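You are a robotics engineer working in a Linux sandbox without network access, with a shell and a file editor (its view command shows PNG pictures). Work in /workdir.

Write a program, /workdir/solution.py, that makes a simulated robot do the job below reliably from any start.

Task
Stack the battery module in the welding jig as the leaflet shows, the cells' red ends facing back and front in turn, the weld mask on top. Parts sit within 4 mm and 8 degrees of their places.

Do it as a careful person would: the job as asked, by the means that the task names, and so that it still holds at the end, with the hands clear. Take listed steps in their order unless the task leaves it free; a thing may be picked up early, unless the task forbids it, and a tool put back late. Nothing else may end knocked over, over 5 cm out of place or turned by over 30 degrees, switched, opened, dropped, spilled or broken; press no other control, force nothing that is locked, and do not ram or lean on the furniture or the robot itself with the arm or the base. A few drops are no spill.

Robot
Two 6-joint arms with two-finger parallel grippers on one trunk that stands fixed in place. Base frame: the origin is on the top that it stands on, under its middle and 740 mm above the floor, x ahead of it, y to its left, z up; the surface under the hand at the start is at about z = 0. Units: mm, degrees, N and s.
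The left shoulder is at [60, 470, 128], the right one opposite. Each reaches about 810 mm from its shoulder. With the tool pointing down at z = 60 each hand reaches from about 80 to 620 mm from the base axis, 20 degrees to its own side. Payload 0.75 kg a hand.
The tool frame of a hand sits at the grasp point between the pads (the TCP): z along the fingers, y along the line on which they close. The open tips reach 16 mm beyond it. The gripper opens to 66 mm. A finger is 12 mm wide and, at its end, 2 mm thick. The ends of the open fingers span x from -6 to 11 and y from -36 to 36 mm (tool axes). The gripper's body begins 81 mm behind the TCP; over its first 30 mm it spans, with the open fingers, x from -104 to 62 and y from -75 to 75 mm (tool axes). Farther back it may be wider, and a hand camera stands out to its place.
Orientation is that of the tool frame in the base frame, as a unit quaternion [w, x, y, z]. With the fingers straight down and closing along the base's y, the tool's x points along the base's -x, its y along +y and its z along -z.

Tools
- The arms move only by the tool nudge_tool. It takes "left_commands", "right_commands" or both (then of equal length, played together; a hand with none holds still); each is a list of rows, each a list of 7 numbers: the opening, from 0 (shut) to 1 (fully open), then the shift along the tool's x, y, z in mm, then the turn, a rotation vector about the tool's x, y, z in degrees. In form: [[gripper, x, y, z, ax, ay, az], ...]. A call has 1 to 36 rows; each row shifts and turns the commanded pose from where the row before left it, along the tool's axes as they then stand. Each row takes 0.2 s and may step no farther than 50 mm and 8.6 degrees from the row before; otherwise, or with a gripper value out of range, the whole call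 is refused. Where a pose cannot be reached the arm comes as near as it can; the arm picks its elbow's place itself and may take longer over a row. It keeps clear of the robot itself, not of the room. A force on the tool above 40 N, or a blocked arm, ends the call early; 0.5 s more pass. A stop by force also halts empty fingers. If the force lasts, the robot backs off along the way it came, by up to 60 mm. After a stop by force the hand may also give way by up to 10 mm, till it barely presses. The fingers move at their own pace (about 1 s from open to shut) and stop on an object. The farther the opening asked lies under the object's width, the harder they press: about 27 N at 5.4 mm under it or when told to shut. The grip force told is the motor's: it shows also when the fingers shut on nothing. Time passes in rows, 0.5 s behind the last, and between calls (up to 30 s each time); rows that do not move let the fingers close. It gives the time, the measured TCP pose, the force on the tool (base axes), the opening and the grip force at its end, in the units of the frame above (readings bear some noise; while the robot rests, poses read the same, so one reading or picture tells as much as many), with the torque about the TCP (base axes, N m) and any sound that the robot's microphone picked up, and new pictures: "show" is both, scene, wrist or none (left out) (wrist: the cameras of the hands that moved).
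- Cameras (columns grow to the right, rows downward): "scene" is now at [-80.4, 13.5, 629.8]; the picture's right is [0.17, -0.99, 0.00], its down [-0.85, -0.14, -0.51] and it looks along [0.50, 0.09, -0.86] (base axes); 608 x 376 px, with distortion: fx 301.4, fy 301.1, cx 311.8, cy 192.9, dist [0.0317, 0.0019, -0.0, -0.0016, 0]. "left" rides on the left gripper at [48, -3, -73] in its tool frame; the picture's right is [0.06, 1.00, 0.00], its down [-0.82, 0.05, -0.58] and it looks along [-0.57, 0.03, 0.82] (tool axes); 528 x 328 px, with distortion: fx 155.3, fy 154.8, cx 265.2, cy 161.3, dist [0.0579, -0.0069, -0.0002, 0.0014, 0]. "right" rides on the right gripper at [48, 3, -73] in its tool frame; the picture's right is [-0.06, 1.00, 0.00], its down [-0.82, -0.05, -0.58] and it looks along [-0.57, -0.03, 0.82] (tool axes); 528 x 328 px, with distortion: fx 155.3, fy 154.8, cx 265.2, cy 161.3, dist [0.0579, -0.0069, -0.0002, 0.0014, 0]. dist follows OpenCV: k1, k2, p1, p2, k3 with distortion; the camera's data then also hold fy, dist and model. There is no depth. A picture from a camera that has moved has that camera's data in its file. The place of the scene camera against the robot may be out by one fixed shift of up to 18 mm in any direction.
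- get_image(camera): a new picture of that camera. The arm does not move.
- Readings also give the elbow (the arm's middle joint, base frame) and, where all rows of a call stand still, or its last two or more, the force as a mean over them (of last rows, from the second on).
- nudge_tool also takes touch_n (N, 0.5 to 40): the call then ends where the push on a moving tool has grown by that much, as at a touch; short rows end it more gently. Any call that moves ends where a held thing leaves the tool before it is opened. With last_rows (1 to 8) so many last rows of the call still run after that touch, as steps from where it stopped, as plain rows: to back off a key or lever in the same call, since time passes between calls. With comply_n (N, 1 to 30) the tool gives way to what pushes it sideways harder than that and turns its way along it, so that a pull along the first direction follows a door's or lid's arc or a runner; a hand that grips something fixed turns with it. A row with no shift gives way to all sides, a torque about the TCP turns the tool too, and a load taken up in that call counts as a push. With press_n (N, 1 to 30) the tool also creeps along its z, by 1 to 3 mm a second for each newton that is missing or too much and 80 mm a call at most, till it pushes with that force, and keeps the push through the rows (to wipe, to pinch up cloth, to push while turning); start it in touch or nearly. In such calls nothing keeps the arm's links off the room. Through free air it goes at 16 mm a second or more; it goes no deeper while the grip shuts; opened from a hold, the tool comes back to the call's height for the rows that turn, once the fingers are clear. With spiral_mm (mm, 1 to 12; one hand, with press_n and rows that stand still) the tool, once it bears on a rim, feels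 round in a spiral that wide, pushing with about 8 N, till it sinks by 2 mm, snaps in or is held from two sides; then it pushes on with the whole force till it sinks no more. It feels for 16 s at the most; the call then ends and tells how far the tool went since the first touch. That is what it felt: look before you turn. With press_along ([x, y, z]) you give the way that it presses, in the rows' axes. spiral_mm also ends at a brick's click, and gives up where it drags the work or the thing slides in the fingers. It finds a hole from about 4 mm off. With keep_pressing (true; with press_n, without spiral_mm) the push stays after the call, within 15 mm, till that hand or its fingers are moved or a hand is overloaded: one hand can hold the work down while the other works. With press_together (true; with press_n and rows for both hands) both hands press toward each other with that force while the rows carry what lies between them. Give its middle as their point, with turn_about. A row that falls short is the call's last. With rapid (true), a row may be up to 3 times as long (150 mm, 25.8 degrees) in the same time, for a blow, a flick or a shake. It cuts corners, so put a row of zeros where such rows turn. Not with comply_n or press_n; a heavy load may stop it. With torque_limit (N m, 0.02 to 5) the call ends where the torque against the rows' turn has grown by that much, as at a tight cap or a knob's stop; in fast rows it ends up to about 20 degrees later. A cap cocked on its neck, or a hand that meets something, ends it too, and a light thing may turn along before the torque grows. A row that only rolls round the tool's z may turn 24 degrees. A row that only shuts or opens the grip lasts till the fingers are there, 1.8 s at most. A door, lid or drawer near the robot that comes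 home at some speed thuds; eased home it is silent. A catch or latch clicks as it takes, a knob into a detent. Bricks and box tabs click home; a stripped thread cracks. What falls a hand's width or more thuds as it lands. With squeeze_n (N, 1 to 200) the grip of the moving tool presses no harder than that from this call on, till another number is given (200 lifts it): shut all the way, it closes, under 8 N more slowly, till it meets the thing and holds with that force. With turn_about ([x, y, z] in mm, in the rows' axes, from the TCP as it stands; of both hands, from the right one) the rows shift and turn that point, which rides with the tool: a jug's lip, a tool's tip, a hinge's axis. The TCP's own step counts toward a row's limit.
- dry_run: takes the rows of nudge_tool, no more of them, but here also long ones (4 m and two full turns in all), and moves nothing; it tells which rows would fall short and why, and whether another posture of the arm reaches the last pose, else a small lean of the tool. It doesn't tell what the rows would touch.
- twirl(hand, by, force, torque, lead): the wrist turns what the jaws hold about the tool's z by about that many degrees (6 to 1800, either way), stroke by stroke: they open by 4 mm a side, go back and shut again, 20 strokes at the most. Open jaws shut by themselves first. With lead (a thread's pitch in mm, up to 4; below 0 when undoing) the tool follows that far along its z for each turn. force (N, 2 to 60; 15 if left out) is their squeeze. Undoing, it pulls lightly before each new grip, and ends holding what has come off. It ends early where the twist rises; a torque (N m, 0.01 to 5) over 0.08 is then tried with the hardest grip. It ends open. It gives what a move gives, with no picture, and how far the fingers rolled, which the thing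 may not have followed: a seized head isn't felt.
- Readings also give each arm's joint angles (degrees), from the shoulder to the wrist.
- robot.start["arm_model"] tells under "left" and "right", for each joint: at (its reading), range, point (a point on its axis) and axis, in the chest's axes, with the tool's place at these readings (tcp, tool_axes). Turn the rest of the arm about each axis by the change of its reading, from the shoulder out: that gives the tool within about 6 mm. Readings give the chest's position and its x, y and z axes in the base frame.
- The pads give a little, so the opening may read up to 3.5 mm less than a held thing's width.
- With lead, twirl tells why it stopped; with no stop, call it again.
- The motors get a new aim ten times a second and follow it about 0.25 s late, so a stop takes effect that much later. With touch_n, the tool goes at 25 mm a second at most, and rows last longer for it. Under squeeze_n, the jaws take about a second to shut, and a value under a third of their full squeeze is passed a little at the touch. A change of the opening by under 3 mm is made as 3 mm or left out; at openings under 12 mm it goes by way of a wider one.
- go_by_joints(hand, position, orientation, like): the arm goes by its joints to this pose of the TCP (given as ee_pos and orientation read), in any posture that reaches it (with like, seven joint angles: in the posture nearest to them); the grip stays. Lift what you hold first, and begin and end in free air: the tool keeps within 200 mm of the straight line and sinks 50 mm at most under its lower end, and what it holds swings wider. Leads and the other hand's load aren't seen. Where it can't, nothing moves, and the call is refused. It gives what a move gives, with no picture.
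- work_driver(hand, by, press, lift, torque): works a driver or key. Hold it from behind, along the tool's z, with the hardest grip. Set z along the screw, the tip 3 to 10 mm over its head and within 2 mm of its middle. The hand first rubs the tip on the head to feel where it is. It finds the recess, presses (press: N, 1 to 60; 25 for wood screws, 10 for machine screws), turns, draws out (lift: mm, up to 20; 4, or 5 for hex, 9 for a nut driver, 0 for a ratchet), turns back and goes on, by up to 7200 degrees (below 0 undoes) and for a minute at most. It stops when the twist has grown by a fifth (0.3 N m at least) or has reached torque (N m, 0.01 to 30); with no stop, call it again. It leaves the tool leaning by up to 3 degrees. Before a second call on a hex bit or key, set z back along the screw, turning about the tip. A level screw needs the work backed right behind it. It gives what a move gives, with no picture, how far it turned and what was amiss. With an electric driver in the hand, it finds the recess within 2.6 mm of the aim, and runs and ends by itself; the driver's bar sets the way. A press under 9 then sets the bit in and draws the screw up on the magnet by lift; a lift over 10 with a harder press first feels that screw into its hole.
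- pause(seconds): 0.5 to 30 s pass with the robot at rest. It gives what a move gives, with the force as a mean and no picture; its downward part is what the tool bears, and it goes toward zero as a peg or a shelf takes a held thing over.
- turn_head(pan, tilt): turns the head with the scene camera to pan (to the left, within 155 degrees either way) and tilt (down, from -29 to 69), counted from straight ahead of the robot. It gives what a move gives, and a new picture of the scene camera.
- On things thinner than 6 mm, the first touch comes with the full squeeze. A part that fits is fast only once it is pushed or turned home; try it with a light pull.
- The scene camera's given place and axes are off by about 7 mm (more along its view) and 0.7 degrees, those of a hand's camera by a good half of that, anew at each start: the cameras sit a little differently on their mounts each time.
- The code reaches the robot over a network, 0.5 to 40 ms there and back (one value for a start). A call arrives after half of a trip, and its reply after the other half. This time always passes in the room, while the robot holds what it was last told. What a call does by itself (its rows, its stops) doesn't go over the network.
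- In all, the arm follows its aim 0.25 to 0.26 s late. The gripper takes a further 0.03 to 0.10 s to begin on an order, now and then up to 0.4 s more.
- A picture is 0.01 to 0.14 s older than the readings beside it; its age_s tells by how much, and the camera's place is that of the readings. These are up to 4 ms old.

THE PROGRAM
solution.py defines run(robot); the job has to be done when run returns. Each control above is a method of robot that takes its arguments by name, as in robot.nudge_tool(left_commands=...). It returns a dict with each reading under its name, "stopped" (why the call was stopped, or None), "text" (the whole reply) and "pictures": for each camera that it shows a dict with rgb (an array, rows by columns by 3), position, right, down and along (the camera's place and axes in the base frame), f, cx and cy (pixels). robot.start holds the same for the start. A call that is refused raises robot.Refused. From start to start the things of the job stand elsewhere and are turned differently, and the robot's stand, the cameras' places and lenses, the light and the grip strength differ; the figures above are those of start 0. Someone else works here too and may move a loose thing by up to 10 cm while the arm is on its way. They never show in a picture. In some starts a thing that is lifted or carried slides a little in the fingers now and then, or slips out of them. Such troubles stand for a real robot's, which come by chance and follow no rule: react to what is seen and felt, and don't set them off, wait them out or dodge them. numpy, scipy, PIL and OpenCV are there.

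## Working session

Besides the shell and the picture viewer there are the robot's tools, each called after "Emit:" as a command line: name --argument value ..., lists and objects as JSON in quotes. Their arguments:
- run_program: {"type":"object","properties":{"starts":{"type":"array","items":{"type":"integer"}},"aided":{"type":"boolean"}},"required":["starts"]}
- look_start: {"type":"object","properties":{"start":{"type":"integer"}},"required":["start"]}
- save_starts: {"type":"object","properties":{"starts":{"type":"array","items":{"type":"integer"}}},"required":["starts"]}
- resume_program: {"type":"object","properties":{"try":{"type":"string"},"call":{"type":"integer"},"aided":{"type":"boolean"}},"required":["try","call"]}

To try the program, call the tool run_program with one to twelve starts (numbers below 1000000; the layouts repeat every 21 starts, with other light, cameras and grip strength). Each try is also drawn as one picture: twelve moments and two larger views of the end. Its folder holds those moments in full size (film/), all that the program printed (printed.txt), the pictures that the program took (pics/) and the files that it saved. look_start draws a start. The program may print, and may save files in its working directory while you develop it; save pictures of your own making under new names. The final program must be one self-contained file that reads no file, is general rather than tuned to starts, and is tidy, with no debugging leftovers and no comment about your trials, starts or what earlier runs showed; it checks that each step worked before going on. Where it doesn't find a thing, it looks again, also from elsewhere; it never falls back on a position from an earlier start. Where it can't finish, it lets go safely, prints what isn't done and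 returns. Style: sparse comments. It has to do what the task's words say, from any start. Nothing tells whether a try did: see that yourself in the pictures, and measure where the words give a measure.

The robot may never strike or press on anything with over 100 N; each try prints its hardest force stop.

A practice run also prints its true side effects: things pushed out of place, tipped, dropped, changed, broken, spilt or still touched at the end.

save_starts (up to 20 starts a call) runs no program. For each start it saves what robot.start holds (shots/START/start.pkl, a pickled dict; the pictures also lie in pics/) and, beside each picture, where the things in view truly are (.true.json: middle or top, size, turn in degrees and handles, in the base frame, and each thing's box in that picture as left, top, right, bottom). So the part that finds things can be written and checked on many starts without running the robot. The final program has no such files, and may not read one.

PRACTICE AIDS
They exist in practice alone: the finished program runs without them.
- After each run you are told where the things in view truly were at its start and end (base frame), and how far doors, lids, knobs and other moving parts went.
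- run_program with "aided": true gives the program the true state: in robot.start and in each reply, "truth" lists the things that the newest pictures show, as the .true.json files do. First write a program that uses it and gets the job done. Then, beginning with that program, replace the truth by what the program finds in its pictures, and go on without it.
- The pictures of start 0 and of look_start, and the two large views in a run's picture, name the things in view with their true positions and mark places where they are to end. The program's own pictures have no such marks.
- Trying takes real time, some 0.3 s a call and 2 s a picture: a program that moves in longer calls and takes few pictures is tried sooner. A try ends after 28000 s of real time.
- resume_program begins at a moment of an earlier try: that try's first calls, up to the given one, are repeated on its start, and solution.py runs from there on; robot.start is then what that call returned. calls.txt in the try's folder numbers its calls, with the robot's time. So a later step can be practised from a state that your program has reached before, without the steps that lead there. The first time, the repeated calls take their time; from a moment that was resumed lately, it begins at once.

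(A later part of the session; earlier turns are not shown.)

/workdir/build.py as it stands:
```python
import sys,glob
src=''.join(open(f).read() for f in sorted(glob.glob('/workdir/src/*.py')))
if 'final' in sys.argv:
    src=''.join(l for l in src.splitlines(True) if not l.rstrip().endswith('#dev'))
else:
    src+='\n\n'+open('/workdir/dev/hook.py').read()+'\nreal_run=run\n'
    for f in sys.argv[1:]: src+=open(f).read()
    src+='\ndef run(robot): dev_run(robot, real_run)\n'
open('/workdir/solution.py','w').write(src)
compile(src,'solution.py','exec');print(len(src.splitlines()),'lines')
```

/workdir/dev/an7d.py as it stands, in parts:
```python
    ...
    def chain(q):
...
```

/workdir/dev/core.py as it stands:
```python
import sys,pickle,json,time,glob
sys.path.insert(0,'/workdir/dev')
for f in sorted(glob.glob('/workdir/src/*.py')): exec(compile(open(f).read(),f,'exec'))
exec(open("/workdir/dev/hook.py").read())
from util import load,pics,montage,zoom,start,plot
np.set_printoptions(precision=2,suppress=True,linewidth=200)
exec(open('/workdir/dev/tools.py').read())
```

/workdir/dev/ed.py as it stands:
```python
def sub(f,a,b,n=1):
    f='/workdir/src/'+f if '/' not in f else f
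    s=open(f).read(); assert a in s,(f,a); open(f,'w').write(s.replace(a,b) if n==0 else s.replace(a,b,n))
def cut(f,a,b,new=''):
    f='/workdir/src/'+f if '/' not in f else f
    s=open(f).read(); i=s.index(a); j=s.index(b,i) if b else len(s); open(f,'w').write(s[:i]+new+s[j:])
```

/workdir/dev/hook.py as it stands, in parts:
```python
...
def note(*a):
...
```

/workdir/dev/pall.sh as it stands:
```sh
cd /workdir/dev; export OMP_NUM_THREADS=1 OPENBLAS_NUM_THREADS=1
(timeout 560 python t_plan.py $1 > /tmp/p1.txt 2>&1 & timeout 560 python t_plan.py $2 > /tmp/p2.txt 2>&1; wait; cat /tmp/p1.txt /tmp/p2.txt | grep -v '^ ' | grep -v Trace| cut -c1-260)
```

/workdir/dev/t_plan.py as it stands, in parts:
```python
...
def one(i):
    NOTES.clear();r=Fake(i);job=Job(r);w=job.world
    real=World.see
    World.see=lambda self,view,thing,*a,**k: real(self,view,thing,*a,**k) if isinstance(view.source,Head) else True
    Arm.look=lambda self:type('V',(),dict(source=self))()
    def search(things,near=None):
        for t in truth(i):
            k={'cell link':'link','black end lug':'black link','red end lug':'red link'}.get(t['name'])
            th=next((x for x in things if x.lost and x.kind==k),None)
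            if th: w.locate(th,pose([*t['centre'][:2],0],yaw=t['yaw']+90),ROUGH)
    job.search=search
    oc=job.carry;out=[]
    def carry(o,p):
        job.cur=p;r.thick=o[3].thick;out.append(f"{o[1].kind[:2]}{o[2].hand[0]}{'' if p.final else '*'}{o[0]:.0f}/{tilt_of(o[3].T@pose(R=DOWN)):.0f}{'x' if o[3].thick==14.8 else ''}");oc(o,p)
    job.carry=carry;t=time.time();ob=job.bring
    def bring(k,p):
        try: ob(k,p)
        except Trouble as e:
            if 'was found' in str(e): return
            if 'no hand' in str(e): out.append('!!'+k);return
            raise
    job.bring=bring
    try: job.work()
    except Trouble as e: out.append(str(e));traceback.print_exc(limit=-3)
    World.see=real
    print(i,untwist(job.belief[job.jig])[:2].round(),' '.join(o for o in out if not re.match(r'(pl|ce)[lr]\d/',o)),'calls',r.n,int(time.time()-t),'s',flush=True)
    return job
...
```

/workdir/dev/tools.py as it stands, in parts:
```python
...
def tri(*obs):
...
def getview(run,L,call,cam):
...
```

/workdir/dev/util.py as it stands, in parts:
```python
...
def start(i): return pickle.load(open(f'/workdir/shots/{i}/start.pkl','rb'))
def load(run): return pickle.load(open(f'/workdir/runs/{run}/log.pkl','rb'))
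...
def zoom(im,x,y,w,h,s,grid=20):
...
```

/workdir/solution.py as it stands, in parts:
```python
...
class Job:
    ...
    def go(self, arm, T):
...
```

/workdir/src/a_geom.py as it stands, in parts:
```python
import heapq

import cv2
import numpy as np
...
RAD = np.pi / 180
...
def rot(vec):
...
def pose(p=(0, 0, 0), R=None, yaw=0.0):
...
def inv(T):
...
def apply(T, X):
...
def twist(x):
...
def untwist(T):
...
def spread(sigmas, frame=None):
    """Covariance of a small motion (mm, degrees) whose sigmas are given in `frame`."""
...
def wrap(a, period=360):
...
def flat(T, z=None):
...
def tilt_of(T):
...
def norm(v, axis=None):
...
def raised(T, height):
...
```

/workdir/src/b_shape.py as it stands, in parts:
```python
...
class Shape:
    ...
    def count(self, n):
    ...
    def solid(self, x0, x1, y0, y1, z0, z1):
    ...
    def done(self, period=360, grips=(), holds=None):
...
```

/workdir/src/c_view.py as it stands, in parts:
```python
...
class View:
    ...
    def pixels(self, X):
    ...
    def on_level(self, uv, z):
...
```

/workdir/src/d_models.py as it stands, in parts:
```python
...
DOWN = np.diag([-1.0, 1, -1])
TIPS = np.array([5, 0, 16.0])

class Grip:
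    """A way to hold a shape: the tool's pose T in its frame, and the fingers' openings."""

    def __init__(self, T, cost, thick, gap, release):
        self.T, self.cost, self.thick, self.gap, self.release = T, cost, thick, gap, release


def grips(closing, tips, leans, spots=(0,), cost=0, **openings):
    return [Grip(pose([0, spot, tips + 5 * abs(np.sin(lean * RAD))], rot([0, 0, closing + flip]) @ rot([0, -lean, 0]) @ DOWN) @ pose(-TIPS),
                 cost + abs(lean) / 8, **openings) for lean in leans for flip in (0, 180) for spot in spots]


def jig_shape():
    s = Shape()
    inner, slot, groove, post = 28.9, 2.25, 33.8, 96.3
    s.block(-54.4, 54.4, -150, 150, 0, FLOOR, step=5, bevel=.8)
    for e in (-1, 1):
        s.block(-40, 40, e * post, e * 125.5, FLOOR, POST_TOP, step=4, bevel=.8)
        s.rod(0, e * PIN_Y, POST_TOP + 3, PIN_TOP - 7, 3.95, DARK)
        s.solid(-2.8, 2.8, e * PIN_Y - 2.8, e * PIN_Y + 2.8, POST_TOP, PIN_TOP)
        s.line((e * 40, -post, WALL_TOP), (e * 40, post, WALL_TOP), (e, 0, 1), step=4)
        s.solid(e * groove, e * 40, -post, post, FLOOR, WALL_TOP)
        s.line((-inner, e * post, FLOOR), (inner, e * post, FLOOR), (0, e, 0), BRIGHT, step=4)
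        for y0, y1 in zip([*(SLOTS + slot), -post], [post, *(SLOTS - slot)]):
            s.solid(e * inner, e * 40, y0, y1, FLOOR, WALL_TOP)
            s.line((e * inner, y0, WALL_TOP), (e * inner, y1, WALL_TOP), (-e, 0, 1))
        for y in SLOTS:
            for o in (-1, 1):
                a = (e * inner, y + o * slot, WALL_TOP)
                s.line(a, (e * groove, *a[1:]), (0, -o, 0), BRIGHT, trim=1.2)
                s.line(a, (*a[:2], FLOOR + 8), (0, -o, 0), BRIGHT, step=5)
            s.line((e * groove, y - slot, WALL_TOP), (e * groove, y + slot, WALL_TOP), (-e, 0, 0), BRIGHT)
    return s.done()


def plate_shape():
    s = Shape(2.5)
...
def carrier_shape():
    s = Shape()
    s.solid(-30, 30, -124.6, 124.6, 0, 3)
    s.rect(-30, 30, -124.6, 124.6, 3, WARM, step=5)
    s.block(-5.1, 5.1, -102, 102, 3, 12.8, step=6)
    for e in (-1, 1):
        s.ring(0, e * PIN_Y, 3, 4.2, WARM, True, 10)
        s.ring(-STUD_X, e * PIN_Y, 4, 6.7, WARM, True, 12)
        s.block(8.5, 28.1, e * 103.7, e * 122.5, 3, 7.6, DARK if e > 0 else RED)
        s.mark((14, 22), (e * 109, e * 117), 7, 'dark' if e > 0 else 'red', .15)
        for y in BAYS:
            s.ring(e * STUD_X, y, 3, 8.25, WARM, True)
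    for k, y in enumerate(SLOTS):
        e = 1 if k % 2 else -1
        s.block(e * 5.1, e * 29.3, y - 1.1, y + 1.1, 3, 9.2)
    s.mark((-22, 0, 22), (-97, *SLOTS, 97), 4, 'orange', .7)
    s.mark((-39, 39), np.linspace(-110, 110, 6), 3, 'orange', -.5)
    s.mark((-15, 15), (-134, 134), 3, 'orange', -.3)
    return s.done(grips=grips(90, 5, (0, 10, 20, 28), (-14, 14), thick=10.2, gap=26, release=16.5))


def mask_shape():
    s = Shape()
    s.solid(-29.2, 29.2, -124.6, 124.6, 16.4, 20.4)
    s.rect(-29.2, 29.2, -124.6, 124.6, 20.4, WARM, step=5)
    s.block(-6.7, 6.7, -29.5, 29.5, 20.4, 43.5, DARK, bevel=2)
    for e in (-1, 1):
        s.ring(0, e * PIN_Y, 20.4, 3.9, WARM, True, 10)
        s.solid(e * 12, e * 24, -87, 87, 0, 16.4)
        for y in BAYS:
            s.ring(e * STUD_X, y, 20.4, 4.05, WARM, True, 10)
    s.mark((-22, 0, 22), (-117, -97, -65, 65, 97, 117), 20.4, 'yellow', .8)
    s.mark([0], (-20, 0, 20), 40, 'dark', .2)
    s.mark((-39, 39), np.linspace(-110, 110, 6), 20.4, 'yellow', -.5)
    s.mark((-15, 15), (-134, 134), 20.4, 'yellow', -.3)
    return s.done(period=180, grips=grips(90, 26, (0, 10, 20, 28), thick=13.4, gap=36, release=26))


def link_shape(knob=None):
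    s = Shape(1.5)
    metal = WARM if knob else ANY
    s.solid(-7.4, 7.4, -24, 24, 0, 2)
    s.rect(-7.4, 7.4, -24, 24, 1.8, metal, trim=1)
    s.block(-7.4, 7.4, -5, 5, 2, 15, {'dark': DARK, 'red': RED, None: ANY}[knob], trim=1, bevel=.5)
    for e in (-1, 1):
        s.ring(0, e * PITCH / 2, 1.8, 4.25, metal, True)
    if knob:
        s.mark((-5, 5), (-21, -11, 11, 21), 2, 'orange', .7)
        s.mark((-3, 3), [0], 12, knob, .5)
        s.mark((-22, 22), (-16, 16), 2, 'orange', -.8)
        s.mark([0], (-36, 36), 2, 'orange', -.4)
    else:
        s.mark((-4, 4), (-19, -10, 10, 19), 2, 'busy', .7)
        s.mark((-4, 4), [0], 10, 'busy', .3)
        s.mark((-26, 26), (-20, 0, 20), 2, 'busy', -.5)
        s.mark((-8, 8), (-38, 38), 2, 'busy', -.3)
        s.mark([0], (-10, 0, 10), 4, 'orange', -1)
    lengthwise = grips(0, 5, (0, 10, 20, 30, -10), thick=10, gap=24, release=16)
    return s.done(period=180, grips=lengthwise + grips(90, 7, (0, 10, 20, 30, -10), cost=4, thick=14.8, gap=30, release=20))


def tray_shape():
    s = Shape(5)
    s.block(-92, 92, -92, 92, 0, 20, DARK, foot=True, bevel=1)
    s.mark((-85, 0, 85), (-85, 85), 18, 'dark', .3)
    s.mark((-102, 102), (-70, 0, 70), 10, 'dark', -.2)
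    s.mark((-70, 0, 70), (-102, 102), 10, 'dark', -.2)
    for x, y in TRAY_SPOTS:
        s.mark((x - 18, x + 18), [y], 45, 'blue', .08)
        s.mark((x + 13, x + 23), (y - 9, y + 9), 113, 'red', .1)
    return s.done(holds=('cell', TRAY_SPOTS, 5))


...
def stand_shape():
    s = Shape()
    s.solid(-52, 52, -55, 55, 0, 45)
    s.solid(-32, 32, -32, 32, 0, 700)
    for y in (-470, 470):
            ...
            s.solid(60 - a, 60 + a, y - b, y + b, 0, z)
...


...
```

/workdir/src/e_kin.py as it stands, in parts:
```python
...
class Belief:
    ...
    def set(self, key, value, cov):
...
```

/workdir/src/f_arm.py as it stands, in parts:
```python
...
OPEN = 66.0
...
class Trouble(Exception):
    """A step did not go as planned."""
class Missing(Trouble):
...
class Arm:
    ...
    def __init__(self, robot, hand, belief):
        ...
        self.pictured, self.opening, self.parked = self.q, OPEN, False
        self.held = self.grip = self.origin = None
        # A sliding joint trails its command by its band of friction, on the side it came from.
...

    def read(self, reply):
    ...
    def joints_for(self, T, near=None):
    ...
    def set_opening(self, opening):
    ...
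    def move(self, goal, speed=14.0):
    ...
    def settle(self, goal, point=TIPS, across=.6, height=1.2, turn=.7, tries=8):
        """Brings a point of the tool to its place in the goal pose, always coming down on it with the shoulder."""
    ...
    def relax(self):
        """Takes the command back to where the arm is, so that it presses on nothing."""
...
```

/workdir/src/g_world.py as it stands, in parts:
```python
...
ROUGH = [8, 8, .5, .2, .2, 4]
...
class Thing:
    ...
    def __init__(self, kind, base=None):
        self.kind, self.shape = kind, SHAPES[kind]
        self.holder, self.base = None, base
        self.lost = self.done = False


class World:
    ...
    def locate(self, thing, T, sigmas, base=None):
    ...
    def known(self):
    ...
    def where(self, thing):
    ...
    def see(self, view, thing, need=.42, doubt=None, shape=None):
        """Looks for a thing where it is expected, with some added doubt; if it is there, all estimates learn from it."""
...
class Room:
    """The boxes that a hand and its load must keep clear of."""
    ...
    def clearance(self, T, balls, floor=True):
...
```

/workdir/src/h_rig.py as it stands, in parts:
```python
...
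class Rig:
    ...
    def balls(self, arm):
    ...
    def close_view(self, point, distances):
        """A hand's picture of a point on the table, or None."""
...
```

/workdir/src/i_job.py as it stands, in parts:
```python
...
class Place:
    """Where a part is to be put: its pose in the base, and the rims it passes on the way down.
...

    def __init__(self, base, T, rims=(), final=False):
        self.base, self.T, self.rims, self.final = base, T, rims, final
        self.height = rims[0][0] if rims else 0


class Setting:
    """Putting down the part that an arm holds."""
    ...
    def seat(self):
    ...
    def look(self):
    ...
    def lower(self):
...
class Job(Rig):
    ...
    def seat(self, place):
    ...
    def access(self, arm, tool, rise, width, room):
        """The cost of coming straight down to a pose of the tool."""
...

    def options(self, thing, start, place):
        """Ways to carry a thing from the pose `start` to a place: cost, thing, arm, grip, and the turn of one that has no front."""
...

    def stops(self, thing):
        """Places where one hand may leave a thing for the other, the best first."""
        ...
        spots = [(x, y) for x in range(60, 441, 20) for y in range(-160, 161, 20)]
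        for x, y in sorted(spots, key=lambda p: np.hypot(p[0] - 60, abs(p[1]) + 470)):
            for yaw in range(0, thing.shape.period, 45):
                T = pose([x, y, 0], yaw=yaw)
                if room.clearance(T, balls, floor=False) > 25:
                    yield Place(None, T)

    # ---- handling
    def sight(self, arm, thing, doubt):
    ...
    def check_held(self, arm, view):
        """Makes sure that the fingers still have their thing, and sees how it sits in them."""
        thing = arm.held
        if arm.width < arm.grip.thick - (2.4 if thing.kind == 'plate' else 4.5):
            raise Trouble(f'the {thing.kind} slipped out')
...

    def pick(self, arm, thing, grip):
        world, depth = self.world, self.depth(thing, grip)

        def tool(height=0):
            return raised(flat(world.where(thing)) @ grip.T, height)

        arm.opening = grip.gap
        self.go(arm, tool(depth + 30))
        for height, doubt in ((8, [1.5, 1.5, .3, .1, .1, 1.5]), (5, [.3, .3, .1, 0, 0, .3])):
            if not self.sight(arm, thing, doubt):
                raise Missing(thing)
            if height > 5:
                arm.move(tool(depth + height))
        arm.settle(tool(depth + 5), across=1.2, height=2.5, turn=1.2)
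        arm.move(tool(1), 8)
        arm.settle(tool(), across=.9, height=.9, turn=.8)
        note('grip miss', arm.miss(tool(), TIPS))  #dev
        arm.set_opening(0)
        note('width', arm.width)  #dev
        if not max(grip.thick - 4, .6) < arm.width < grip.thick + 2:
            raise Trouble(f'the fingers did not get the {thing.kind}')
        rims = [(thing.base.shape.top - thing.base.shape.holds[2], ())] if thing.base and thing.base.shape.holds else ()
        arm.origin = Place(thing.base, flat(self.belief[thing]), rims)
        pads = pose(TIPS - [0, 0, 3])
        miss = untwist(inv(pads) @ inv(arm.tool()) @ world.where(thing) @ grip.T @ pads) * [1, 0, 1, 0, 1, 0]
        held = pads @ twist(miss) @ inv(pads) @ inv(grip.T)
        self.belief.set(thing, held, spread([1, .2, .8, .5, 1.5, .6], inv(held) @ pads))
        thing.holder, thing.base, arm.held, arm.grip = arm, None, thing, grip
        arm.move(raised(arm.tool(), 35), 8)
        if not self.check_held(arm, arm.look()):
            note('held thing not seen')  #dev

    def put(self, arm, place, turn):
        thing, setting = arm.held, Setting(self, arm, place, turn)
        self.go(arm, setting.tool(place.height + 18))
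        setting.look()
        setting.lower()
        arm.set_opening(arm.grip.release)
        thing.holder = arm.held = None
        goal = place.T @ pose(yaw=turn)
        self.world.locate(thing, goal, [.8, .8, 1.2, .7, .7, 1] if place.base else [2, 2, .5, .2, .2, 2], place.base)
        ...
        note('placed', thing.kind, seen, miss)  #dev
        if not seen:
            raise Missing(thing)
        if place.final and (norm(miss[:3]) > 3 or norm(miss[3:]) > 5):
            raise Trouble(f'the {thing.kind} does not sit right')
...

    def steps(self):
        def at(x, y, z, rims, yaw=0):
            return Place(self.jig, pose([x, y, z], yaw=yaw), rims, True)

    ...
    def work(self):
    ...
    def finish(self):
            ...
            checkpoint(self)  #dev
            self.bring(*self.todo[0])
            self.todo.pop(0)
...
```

View /workdir/pics/a.png

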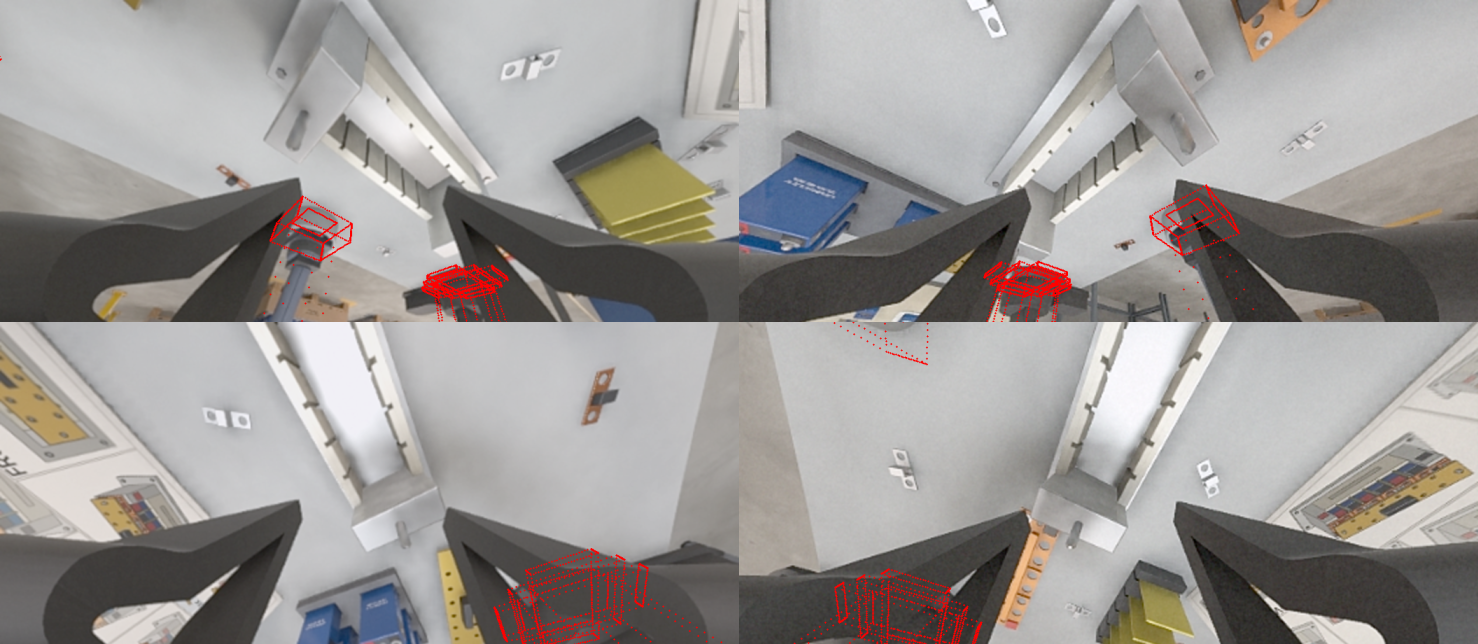

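```bash
cd /workdir/dev && python - <<'EOF'
from core import *
fs=sorted(glob.glob('/workdir/runs/014_start3/film/*.png'));print([f.split('/')[-1] for f in fs])
ims=[cv2.imread(fs[k])[:,:,::-1] for k in (2,)];print(ims[0].shape)
run='014_start3';L=load(run);v=getview(run,L,7,'left')
z=zoom((255*(np.clip(v.rgb,0,255)/255)**.6).astype('uint8'),150,130,140,198,3);h=ims[0].shape[0]
z=cv2.resize(z,(int(z.shape[1]*h/z.shape[0]),h));cv2.imwrite('/workdir/pics/a.png',np.hstack([ims[0],z])[:,:,::-1])
EOF
```

```text
['00_0s.png', '01_8s.png', '02_32s.png', '03_46s.png', '04_69s.png', '05_84s.png', '06_110s.png', '07_124s.png', '08_166s.png', '09_186s.png', '10_222s.png', '11_248s.png']
(400, 640, 3)
```

View /workdir/pics/a.png

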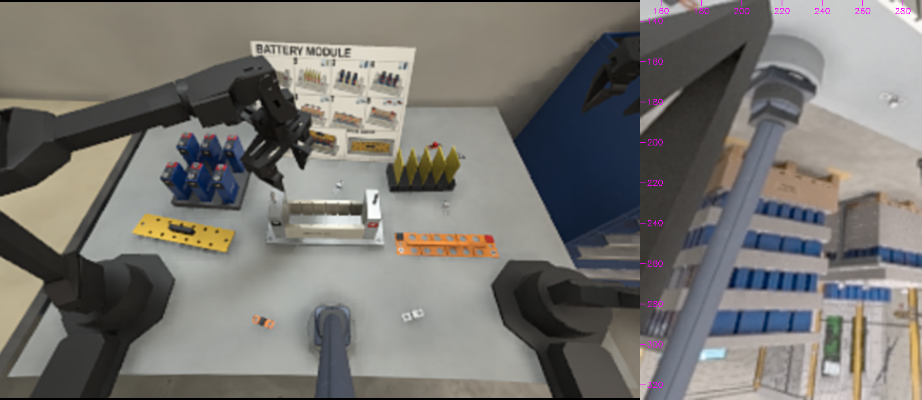

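```bash
cd /workdir/dev && python - <<'EOF'
from core import *
run='014_start3';L=load(run);v=getview(run,L,7,'left');s=getview(run,L,3,'scene')
print(tri((v,(215,188)),(s,(314,301))), tri((v,(221,166)),(s,(315,305))))
P=tri((v,(215,188)),(s,(314,301)))
for z in (100,200,300,400): print(z,v.pixels([P[0],P[1],z]),s.pixels([P[0],P[1],z]))
print(s.on_level([(314,283),(293,305),(335,305)],35), v.on_level([(222,146)],0))
for i in (0,1,4,13): print(start(i)['pictures']['scene']['position'])
EOF
```

```text
[ 2.03  1.98 95.14] [ 3.8   0.05 29.2 ]
100 [216.32 190.21] [312.   301.47]
200 [205.55 235.38] [311.94 291.28]
300 [188.47 305.21] [311.85 275.76]
400 [158.68 427.12] [311.69 249.24]
[[ 50.4   -2.43  35.  ]
 [  4.87  43.23  35.  ]
 [  4.84 -47.85  35.  ]] [[42.94 31.86  0.  ]]
[-80.4  13.5 629.8]
[-85.4   2.2 624.5]
[-73.8 -16.1 636.8]
[-86.    4.7 624.2]
```

```bash
cd /workdir/dev && python - <<'EOF'
from ed import *
cut('d_models.py',"    s.solid(-52, 52, -55, 55, 0, 45)","    return s.done()\n\n\nSHAPES",'''    drums = [(0, 0, 49, 38), (0, 0, 32, 100)] + [(60, y, r, z) for y in (-470, 470) for r, z in ((110, 12), (66, 80), (50, 160))]
    for x, y, r, z in drums:
        for a, b in ((r, .42 * r), (.42 * r, r), (.76 * r, .76 * r)):
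            s.solid(x - a, x + a, y - b, y + b, 0, z)
    for z in range(100, 500, 80):
        s.solid(-.2 * z - 10, 36 - .2 * z, -18, 18, z, z + 80)
    for y in (-470, 470):
        s.solid(-150, 60, y - 55, y + 55, 0, 80)
''')
sub('d_models.py',"(0, 10, 20, 30, -10)","(0, 10, 20, 30, -10, -20, -30)",0)
sub('d_models.py',"grips(90, 26, (0, 10, 20, 28), thick","grips(90, 26, (0, 10, 20, 28, -10, -20), (0, -12, 12), thick")
sub('d_models.py',"grips(90, 5, (0, 10, 20, 28), (-14, 14)","grips(90, 5, (0, 10, 20, 28, -10, -20), (-14, 14)")
sub('d_models.py',"cost + abs(lean) / 8,","cost + abs(lean) / 8 + abs(spot) / 20,")
EOF
export OMP_NUM_THREADS=1 OPENBLAS_NUM_THREADS=1; python t_why.py 0 1 2 3 4 5 6 7 8 9 > /tmp/p1.txt 2>&1 & python t_why.py 10 11 12 13 14 15 16 17 18 19 > /tmp/p2.txt 2>&1; wait; cat /tmp/p1.txt /tmp/p2.txt
```

```text
0 carrier seat [245.  85.] [3. 4.]
0 link at [319.  43. 163.] rel [ 74. -43. 163.] [ 4. inf] [11, -11]
1 carrier seat [205. -78.] [4. 3.]
1 link at [ 110. -357. -112.] rel [ -96. -278. -112.] [inf  3.] [None, 3]
2 carrier seat [191. -16.] [3. 3.]
2 link at [  65.   48. -179.] rel [-126.   63. -179.] [inf inf] [-16, -8]
3 carrier seat [245.  12.] [3. 3.]
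3 link at [ 488. -261.  -42.] rel [ 247. -270.  -41.] [inf  6.] [None, 8]
4 carrier seat [248. -35.] [3. 3.]
5 carrier seat [249.  18.] [3. 3.]
6 carrier seat [245. -12.] [3. 3.]
6 link at [146. -80. -61.] rel [-101.  -66.  -62.] [8. 6.] [12, 12]
7 carrier seat [242.  79.] [3. 4.]
8 carrier seat [246.  80.] [3. 4.]
9 carrier seat [146.  23.] [3. 3.]
10 carrier seat [240. -26.] [3. 3.]
11 carrier seat [250. -22.] [3. 3.]
12 carrier seat [251. -31.] [3. 3.]
12 link at [357. -66. -67.] rel [106. -35. -67.] [inf  3.] [-13, 35]
13 carrier seat [258.  73.] [3. 4.]
14 carrier seat [233. -18.] [3. 3.]
15 carrier seat [254. -23.] [3. 3.]
16 carrier seat [236.  18.] [3. 3.]
17 carrier seat [233. -15.] [3. 3.]
18 carrier seat [155. -26.] [3. 3.]
19 carrier seat [258. -29.] [3. 3.]
```

```bash
cd /workdir/dev && python - <<'EOF'
from ed import *
cut('d_models.py',"class Grip:","def jig_shape",'''class Grip:
    """A way to hold a shape: the tool's pose T in its frame, and the fingers' openings.

    A skew grip comes in askew, at the pose `approach`, and lets the closing fingers turn the part."""

    def __init__(self, T, cost, skew, thick, gap, release):
        tips = pose(apply(T, TIPS))
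        self.T, self.approach = T, tips @ pose(R=T[:3, :3] @ rot(skew)) @ pose(-TIPS)
        self.cost, self.skew, self.thick, self.gap, self.release = cost, norm(skew), thick, gap, release


def grips(closing, tips, leans, spots=(0,), cost=0, skews=((0, 0, 0),), **openings):
    return [Grip(pose([0, spot, tips + 5 * abs(np.sin(lean * RAD))], rot([0, 0, closing + flip]) @ rot([0, -lean, 0]) @ DOWN) @ pose(-TIPS),
                 cost + abs(lean) / 8 + abs(spot) / 20 + norm(skew) / 3, skew, **openings)
            for lean in leans for flip in (0, 180) for spot in spots for skew in skews]


''')
cut('d_models.py',"    lengthwise = grips(","\n\ndef tray_shape",'''    leans, skews = (0, 10, 20, 30, -10, -20, -30), [(roll, 0, yaw) for roll in (0, -12, 12) for yaw in (0, -22, 22)]
    return s.done(period=180, grips=grips(0, 5, leans, skews=skews, thick=10, gap=24, release=16)
                  + grips(90, 7, leans, cost=4, skews=skews, thick=14.8, gap=30, release=20))
''')
sub('g_world.py',"        self.holder, self.base = None, base\n","        self.holder, self.base, self.place, self.haunts, self.failed = None, base, None, [], []\n")
cut('i_job.py',"    def options(","    def stops(",'''    def takes(self, thing, start, skew=False):
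        """Ways to take a thing at the pose `start`: cost, arm and grip."""
        room = Room(self.world, [thing])
        ways = [(grip.cost + self.access(arm, flat(start) @ grip.approach, self.depth(thing, grip) + 30, grip.gap, room)
                 + norm(start[:2, 3] - arm.shoulder[:2]) / 100 + 3 * thing.failed.count((arm, grip)), arm, grip)
                for arm in self.arms for grip in thing.shape.grips if bool(grip.skew) == skew]
        return sorted((way for way in ways if way[0] < np.inf), key=lambda way: way[0])

    def plan(self, thing, takes, place):
        """The best of these ways to carry a thing to a place: cost, thing, arm, grip, and the turn of one that has no front."""
        room, best = Room(self.world, [thing]), (np.inf,)
        for cost, arm, grip in takes:
            for turn in range(0, 360, thing.shape.period) if cost < best[0] else ():
                total = cost + self.access(arm, self.seat(place) @ pose(yaw=turn) @ grip.T, place.height + 18, grip.release, room)
                if total < best[0]:
                    best = total, thing, arm, grip, turn
        return best

''')
sub('i_job.py',"""        for x, y in sorted(spots, key=lambda p: np.hypot(p[0] - 60, abs(p[1]) + 470)):
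            for yaw in range(0, thing.shape.period, 45):
                T = pose([x, y, 0], yaw=yaw)
                if room.clearance(T, balls, floor=False) > 25:
                    yield Place(None, T)
""","""        spots.sort(key=lambda p: np.hypot(p[0] - 60, abs(p[1]) + 470))
        for margin, stride in ((40, 1), (20, 3)):
            poses = (pose([x, y, 0], yaw=yaw) for x, y in spots[::stride] for yaw in range(0, thing.shape.period, 45))
            yield from itertools.islice((Place(None, T) for T in poses if room.clearance(T, balls, floor=False) >= margin), 80)
""")
sub('a_geom.py',"import heapq\n","import heapq\nimport itertools\n")
cut('i_job.py',"    def pick(","    def steps(",'''    def pick(self, arm, thing, grip):
        world, depth = self.world, self.depth(thing, grip)

        def tool(height=0):
            return raised(flat(world.where(thing)) @ grip.approach, height)

        thing.failed.append((arm, grip))
        arm.opening = grip.gap
        self.go(arm, tool(depth + 30))
        if not self.sight(arm, thing, [1.5, 1.5, .3, .1, .1, 1.5]):
            raise Missing(thing)
        arm.move(tool(depth + 8))
        if not self.sight(arm, thing, [.3, .3, .1, 0, 0, .3]):
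            raise Missing(thing)
        arm.settle(tool(depth + 5), across=1.2, height=2.5, turn=1.2)
        arm.move(tool(1), 8)
        arm.settle(tool(), across=.9, height=.9, turn=.8)
        note('grip miss', arm.miss(tool(), TIPS))  #dev
        arm.set_opening(0)
        note('width', arm.width)  #dev
        if not grip.least < arm.width < grip.thick + 2 + grip.skew / 4:
            raise Trouble(f'the fingers did not get the {thing.kind}')
        rims = [(thing.base.shape.top - thing.base.shape.holds[2], ())] if thing.base and thing.base.shape.holds else ()
        thing.haunts = [thing.place or Place(thing.base, flat(self.belief[thing]), rims)]
        pads = pose(TIPS - [0, 0, 3])
        miss = untwist(inv(pads) @ inv(arm.tool()) @ world.where(thing) @ grip.approach @ pads) * [1, 0, 1, 0, 1, 0]
        held = pads @ twist(miss) @ inv(pads) @ inv(grip.T)
        self.belief.set(thing, held, spread([1, .2, .8, .5 + grip.skew / 5, 1.5, .6 + grip.skew / 3], inv(held) @ pads))
        thing.holder, thing.base, arm.held, arm.grip = arm, None, thing, grip
        arm.move(raised(arm.tool(), 35), 8)
        if not self.check_held(arm, arm.look()):
            note('held thing not seen')  #dev

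    def put(self, arm, place, turn=0):
        thing, setting = arm.held, Setting(self, arm, place, turn)
        thing.haunts = [place, *thing.haunts[-1:]]
        self.go(arm, setting.tool(place.height + 18))
        setting.look()
        setting.lower()
        arm.set_opening(arm.grip.release)
        thing.holder, arm.held, thing.place, thing.failed = None, None, place, []
        sigmas = [.8, .8, 1.2, .7, .7, 1] if place.base else [2, 2, .5, .2, .2, 2 + arm.grip.skew / 3]
        self.world.locate(thing, place.T @ pose(yaw=turn), sigmas, place.base)
        arm.move(raised(arm.tool(), self.depth(thing, arm.grip) + 20), 8)
        seen = self.sight(arm, thing, np.zeros(6)) or self.sight(arm, thing, [3, 3, 4, 3, 3, 4])
        note('placed', thing.kind, seen, untwist(inv(place.T @ pose(yaw=turn)) @ self.belief[thing]))  #dev
        if not seen:
            raise Missing(thing)

    def carry(self, plan, place):
        _, thing, arm, grip, turn = plan
        note('carry', thing.kind, arm.hand, plan[0], untwist(place.T), 'lean', tilt_of(grip.T @ pose(R=DOWN)), grip.thick, grip.skew)  #dev
        self.pick(arm, thing, grip)
        self.put(arm, place, turn)

    def sits(self, thing, place):
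        miss = untwist(inv(self.seat(place)) @ self.world.where(thing))
        return norm(miss[:3]) < 3 and np.hypot(norm(miss[3:5]), wrap(miss[5], thing.shape.period)) < 5

    def bring(self, things, place):
        """Carries one of the things to the place, or, where no hand can do so well, to a stop on the way."""
        world = self.world
        takes = {t: self.takes(t, world.where(t)) for t in things}
        direct = min((self.plan(t, takes[t], place) for t in things), key=lambda plan: plan[0])
        for thing in sorted(things, key=lambda t: takes[t][0][0] if takes[t] else np.inf) if direct[0] > 14 else ():
            ways = takes[thing] or self.takes(thing, world.where(thing), skew=True)
            for stop in self.stops(thing) if ways else ():
                first = self.plan(thing, ways, stop)
                if first[0] < min(direct[0], ways[0][0] + 10) and self.plan(thing, self.takes(thing, self.seat(stop)), place)[0] < 13:
                    return self.carry(first, stop)
        if direct[0] == np.inf:
            raise Trouble(f'no hand can bring the {things[0].kind} to its place')
        self.carry(direct, place)

    def set_down(self, arm):
        """Puts what an arm holds back where it came from, or on a free spot."""
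        thing, room, tries = arm.held, Room(self.world), 0
        for place in itertools.chain(thing.haunts[-1:], self.stops(thing)):
            for turn in range(0, 360, thing.shape.period):
                if self.access(arm, Setting(self, arm, place, turn).tool(), place.height + 18, arm.grip.release, room) < np.inf:
                    try:
                        return self.put(arm, place, turn)
                    except Trouble:
                        tries += 1
                        if not arm.held or tries > 2:
                            raise
                        self.back_off(arm)

    def back_off(self, arm):
        """Lifts a hand straight up, till it and its load are clear."""
        arm.relax()
        if arm.held and arm.width < arm.grip.least:
            thing, T = arm.held, self.world.where(arm.held)
            thing.holder = arm.held = thing.place = None
            self.world.locate(thing, T, ROUGH)
            thing.lost = True
        if not arm.held and arm.opening == 0:
            arm.set_opening(min(OPEN, arm.width + 10))
        for _ in range(8):
            T = raised(arm.tool(), 20)
            if Room(self.world).clearance(arm.tool(), self.balls(arm)) > 12 or arm.joints_for(T, arm.q) is None:
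                break
            arm.move(T, 8)

    def recover(self, trouble):
        for arm in self.arms:
            if not arm.parked:
                self.back_off(arm)
            if arm.held:
                self.set_down(arm)
        if isinstance(trouble, Missing):
            thing, base = trouble.thing, trouble.thing.base
            if base and base.shape.holds:
                view = self.close_view(self.world.where(base)[:3, 3], (240, 280, 320))
                if not (view and self.world.see(view, base, doubt=spread([3, 3, 0, 0, 0, 2]))):
                    thing = base
            if base and thing is not base:
                thing.haunts.insert(0, thing.place or Place(base, self.belief[thing]))
            thing.lost = True

    def refind(self, thing):
        """Looks for a lost thing in the places where it may have settled, then everywhere."""
        world, last = self.world, self.world.where(thing)[:3, 3]
        for place in (p for p in thing.haunts if p.base and norm(self.seat(p)[:2, 3] - last[:2]) < 60):
            view = self.close_view(apply(self.seat(place), [0, 0, thing.shape.top]), (150, 180, 210, 250))
            if view:
                world.see(view, place.base, .35)
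                world.locate(thing, place.T, [3, 3, 3, 2, 2, 3], place.base)
                thing.lost, thing.place = not world.see(view, thing), place
                if not thing.lost:
                    return
        thing.haunts, thing.place = [], None
        self.search([thing], last if last.any() else None)

    def fill(self, kind, place):
        world, failures = self.world, 0
        for _ in range(14):
            try:
                wanted = [t for t in world.things if t.kind == kind and not t.done]
                for thing in world.things:
                    if thing.lost and (thing.shape.holds and any(t.base is thing for t in wanted) or thing in wanted and thing.haunts):
                        self.refind(thing)
                if not any(t in world.known() for t in wanted):
                    self.refind(wanted[0])
                things = [t for t in wanted if t in world.known()]
                if not things:
                    raise Trouble(f'no {kind} was found')
                there = [t for t in things if t.place is place]
                if there and self.sits(there[0], place):
                    there[0].done = True
                    return
                self.bring(there or things, place)
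            except Trouble as trouble:
                note('TROUBLE', trouble)  #dev
                failures += 1
                self.recover(trouble)
                if failures > 5:
                    raise
        raise Trouble(f'the {kind} does not sit right')

''')
sub('i_job.py',"self.bring(*self.todo[0])","self.fill(*self.todo[0])")
sub('i_job.py',"if arm.width < arm.grip.thick - (2.4 if thing.kind == 'plate' else 4.5):","if arm.width < arm.grip.least:")
sub('d_models.py',"thick, gap, release\n\n\ndef grips","thick, gap, release\n        self.least = max(thick - 4.5, .6)\n\n\ndef grips")
sub('i_job.py',"def __init__(self, base, T, rims=(), final=False):\n        self.base, self.T, self.rims, self.final = base, T, rims, final","def __init__(self, base, T, rims=()):\n        self.base, self.T, self.rims = base, T, rims")
sub('i_job.py',"rims, True)","rims)")
sub('f_arm.py',"self.held = self.grip = self.origin = None","self.held = self.grip = None")
sub('i_job.py',"""        if not seen:
            raise Missing(thing)
""","""        if not seen:
            raise Missing(thing)
""")
s=open('t_plan.py').read()
s=s[:s.index("    job.carry=carry")]+'''    job.carry=carry;t=time.time();ob=job.fill
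    def recover(tr): raise tr
    job.recover=recover;job.search=lambda things,near=None:search(things) if len(things)>1 else None
    def fill(k,p):
        try: ob(k,p)
        except Trouble as e:
            if 'was found' in str(e): return
            if 'no hand' in str(e): out.append('!!'+k);return
            raise
    job.fill=fill
'''+s[s.index("    try: job.work()"):]
s=s.replace("'' if p.final else '*'","'' if p is job.todo[0][1] else '*'").replace("{'x' if o[3].thick==14.8 else ''}","{'x' if o[3].thick==14.8 else ''}{'s' if o[3].skew else ''}").replace("(pl|ce)[lr]\\d/","(pl|ce|li|ca|ma)[lr]\\d/0")
open('t_plan.py','w').write(s)
EOF
bash pall.sh "0 1 2 3 4 5 6 7 8 9" "10 11 12 13 14 15 16 17 18 19"
```

```text
0 [245.  85.] plr*4/0 plr*4/0 plr*4/0 plr7/20 car6/10 lil9/10 lil10/30 lir*9/10 lil8/10 calls 718 24 s
1 [205. -78.] cel7/18 cel*4/0 cel5/10 cel*4/0 cel*5/0 lir7/10 mal4/10 calls 587 20 s
2 [191. -16.] cel7/18 cel5/10 cel*4/0 cer11/18 lil*16/30xs calls 595 19 s
3 [245.  12.] plr*4/0 plr6/10 cel6/10 cel9/18 lir9/30 lir*15/30x lir9/20 calls 646 16 s
4 [248. -35.] cel5/10 cel*4/0 cel8/18 cel*5/0 calls 628 16 s
5 [249.  18.] plr*4/0 plr7/20 cel5/10 cel8/18 calls 608 14 s
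6 [245. -12.] plr7/20 cel8/18 cel5/10 cel*4/0 lir7/10 lir8/10 lir*10/20x lir9/20 calls 593 16 s
7 [242.  79.] plr*4/0 plr*4/0 plr*5/0 plr7/10 car7/20 lir*6/20 lil9/20 mal3/10 calls 727 19 s
8 [246.  80.] plr*4/0 plr*4/0 plr*4/0 plr6/10 car6/10 lil*17/20x lil8/10 calls 695 25 s
9 [146.  23.] plr*3/0 cel4/10 cel5/10 car7/10 lil8/10 calls 549 22 s
10 [240. -26.] plr5/10 cel4/10 cel8/18 cel8/18 cel*4/0 lir11/20 calls 607 18 s
11 [250. -22.] plr5/10 cel4/10 cel8/18 cel8/10 cel*4/0 lir7/10 lir8/10 lir10/10 calls 589 19 s
12 [251. -31.] plr5/10 cel5/10 cel*4/0 cel8/18 cel*5/0 lir10/30 calls 665 18 s
13 [258.  73.] plr*3/0 plr*3/0 plr*4/0 plr5/10 cel5/10 car7/10 lir*12/30 calls 744 18 s
14 [233. -18.] plr5/10 cel7/18 cel5/10 cel*4/0 lir5/10 calls 539 16 s
15 [254. -23.] plr5/10 cel5/10 cel9/18 cel8/18 cel*5/0 lir6/10 lir8/10 calls 595 14 s
16 [236.  18.] plr*4/0 plr6/10 cel5/10 cel8/18 lil9/20 lir9/10 calls 600 16 s
17 [233. -15.] plr5/10 cel7/18 cel5/10 cel*4/0 lir5/10 calls 586 15 s
18 [155. -26.] cel7/18 cel5/10 cel*4/0 lir8/20 calls 537 15 s
19 [258. -29.] plr4/10 cel5/10 cel*4/0 cel8/18 cel*5/0 lir10/20 calls 658 23 s
```

```bash
cd /workdir && python build.py
```

```text
1750 lines
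```

Emit:
run_program --starts '[21,23,24]'

```text
start 21: the program ran to its end; ended at 955 s after 485 calls; force stops 0; side effects: none; picture: runs/015_start21/film.png
truly, at the start (base frame, mm): small battery cell middle [363.0, 453.0, 65.0], turned -88.0 degrees; small battery cell middle [366.0, 391.0, 65.0], turned -88.0 degrees; small battery cell middle [368.0, 329.0, 65.0], turned -88.0 degrees; small battery cell middle [467.0, 457.0, 65.0], turned -88.0 degrees; small battery cell middle [469.0, 395.0, 65.0], turned -88.0 degrees; small battery cell middle [472.0, 333.0, 65.0], turned -88.0 degrees; insulating plate middle [412.0, -143.0, 57.0], turned -92.0 degrees; insulating plate middle [411.0, -179.0, 57.0], turned -92.0 degrees; insulating plate middle [410.0, -215.0, 57.0], turned -92.0 degrees; insulating plate middle [408.0, -251.0, 57.0], turned -92.0 degrees; insulating plate middle [407.0, -287.0, 57.0], turned -92.0 degrees; link carrier middle [169.0, -305.0, 7.0], turned -166.0 degrees; cell link middle [319.0, 43.0, 8.0], turned 73.0 degrees; cell link middle [434.0, 14.0, 8.0], turned -130.0 degrees; cell link middle [259.0, -181.0, 8.0], turned 126.0 degrees; cell link middle [417.0, -82.0, 8.0], turned 140.0 degrees
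truly, at the end (base frame, mm): small battery cell middle [363.0, 453.0, 65.0], turned -88.0 degrees; small battery cell middle [366.0, 391.0, 65.0], turned -88.0 degrees; small battery cell middle [368.0, 329.0, 65.0], turned -88.0 degrees; small battery cell middle [467.0, 457.0, 65.0], turned -88.0 degrees; small battery cell middle [469.0, 395.0, 65.0], turned -88.0 degrees; small battery cell middle [472.0, 333.0, 65.0], turned -88.0 degrees; insulating plate middle [235.0, 7.0, 90.0], turned 89.0 degrees; insulating plate middle [234.0, 17.0, 88.0], turned 87.0 degrees; insulating plate middle [248.0, 70.0, 63.0], turned -90.0 degrees; insulating plate middle [248.0, 102.0, 63.0], turned -90.0 degrees; insulating plate middle [247.0, 134.0, 63.0], turned -90.0 degrees; link carrier middle [169.0, -305.0, 7.0], turned -166.0 degrees; cell link middle [434.0, 14.0, 8.0], turned -130.0 degrees; cell link middle [259.0, -181.0, 8.0], turned 126.0 degrees; cell link middle [417.0, -82.0, 8.0], turned 140.0 degrees; cell link middle [525.0, -282.0, 8.0], turned 73.0 degrees
File "solution.py", line 1510, in pick
    raise Missing(thing)
<run_path>.Missing: the plate is not where it should be

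calls 485 wall 665 cpu 52

start 23: the program ran to its end; ended at 917 s after 494 calls; force stops 1, the hardest at 40 N; side effects: none; picture: runs/015_start23/film.png
truly, at the start (base frame, mm): small battery cell middle [290.0, 306.0, 65.0], turned -87.0 degrees; small battery cell middle [293.0, 244.0, 65.0], turned -87.0 degrees; small battery cell middle [297.0, 182.0, 65.0], turned -87.0 degrees; small battery cell middle [394.0, 312.0, 65.0], turned -87.0 degrees; small battery cell middle [397.0, 250.0, 65.0], turned -87.0 degrees; small battery cell middle [401.0, 188.0, 65.0], turned -87.0 degrees; insulating plate middle [385.0, -238.0, 57.0], turned -93.0 degrees; insulating plate middle [384.0, -274.0, 57.0], turned -93.0 degrees; insulating plate middle [382.0, -310.0, 57.0], turned -93.0 degrees; insulating plate middle [380.0, -346.0, 57.0], turned -93.0 degrees; insulating plate middle [378.0, -382.0, 57.0], turned -93.0 degrees; link carrier middle [109.0, -287.0, 7.0], turned -37.0 degrees; cell link middle [65.0, 48.0, 8.0], turned 91.0 degrees; cell link middle [350.0, 19.0, 8.0], turned 35.0 degrees; cell link middle [55.0, -138.0, 8.0], turned -151.0 degrees; cell link middle [328.0, -57.0, 8.0], turned 162.0 degrees
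truly, at the end (base frame, mm): small battery cell middle [198.0, 51.0, 72.0], turned -90.0 degrees; small battery cell middle [197.0, -14.0, 72.0], turned -90.0 degrees; small battery cell middle [295.0, 227.0, 36.0], turned -70.0 degrees; small battery cell middle [198.0, -78.0, 72.0], turned -90.0 degrees; small battery cell middle [398.0, 249.0, 65.0], turned -86.0 degrees; small battery cell middle [402.0, 187.0, 65.0], turned -86.0 degrees; insulating plate middle [198.0, -95.0, 63.0], turned 90.0 degrees; insulating plate middle [198.0, -62.0, 63.0], turned 90.0 degrees; insulating plate middle [197.0, -30.0, 63.0], turned 90.0 degrees; insulating plate middle [180.0, 15.0, 98.0], turned 89.0 degrees; link carrier middle [109.0, -287.0, 7.0], turned -37.0 degrees; cell link middle [65.0, 48.0, 8.0], turned 91.0 degrees; cell link middle [350.0, 19.0, 8.0], turned 35.0 degrees; cell link middle [55.0, -138.0, 8.0], turned -151.0 degrees; cell link middle [328.0, -57.0, 8.0], turned 162.0 degrees; cell link middle [239.0, -501.0, 8.0], turned -156.0 degrees
  File "solution.py", line 1544, in put
    raise Missing(thing)
<run_path>.Missing: the cell is not where it should be

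calls 494 wall 714 cpu 46

start 24: the program ran to its end; ended at 1508 s after 772 calls; force stops 0; side effects: none; picture: runs/015_start24/film.png
truly, at the start (base frame, mm): small battery cell middle [341.0, 406.0, 65.0], turned -93.0 degrees; small battery cell middle [338.0, 344.0, 65.0], turned -93.0 degrees; small battery cell middle [334.0, 282.0, 65.0], turned -93.0 degrees; small battery cell middle [445.0, 400.0, 65.0], turned -93.0 degrees; small battery cell middle [442.0, 338.0, 65.0], turned -93.0 degrees; small battery cell middle [438.0, 276.0, 65.0], turned -93.0 degrees; insulating plate middle [402.0, -177.0, 57.0], turned -88.0 degrees; insulating plate middle [403.0, -213.0, 57.0], turned -88.0 degrees; insulating plate middle [405.0, -249.0, 57.0], turned -88.0 degrees; insulating plate middle [406.0, -285.0, 57.0], turned -88.0 degrees; insulating plate middle [408.0, -321.0, 57.0], turned -88.0 degrees; link carrier middle [201.0, -285.0, 7.0], turned -91.0 degrees; cell link middle [488.0, -261.0, 8.0], turned -132.0 degrees; cell link middle [33.0, -178.0, 8.0], turned -73.0 degrees; cell link middle [316.0, -309.0, 8.0], turned 180.0 degrees; cell link middle [377.0, -16.0, 8.0], turned -33.0 degrees
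truly, at the end (base frame, mm): small battery cell middle [248.0, 101.0, 72.0], turned -90.0 degrees; small battery cell middle [248.0, 36.0, 72.0], turned -90.0 degrees; small battery cell middle [248.0, -27.0, 72.0], turned -90.0 degrees; small battery cell middle [407.0, 405.0, 50.0], turned -96.0 degrees; small battery cell middle [249.0, 68.0, 72.0], turned 90.0 degrees; small battery cell middle [248.0, 4.0, 72.0], turned 90.0 degrees; insulating plate middle [248.0, -45.0, 63.0], turned -90.0 degrees; insulating plate middle [248.0, -12.0, 63.0], turned -90.0 degrees; insulating plate middle [248.0, 20.0, 63.0], turned 90.0 degrees; insulating plate middle [249.0, 52.0, 63.0], turned -90.0 degrees; insulating plate middle [248.0, 85.0, 63.0], turned -90.0 degrees; link carrier middle [201.0, -285.0, 7.0], turned -91.0 degrees; cell link middle [488.0, -261.0, 8.0], turned -132.0 degrees; cell link middle [33.0, -178.0, 8.0], turned -73.0 degrees; cell link middle [316.0, -309.0, 8.0], turned 180.0 degrees; cell link middle [377.0, -16.0, 8.0], turned -33.0 degrees
ble(f'no hand can bring the {things[0].kind} to its place')
<run_path>.Trouble: no hand can bring the cell to its place

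calls 772 wall 1125 cpu 92
```

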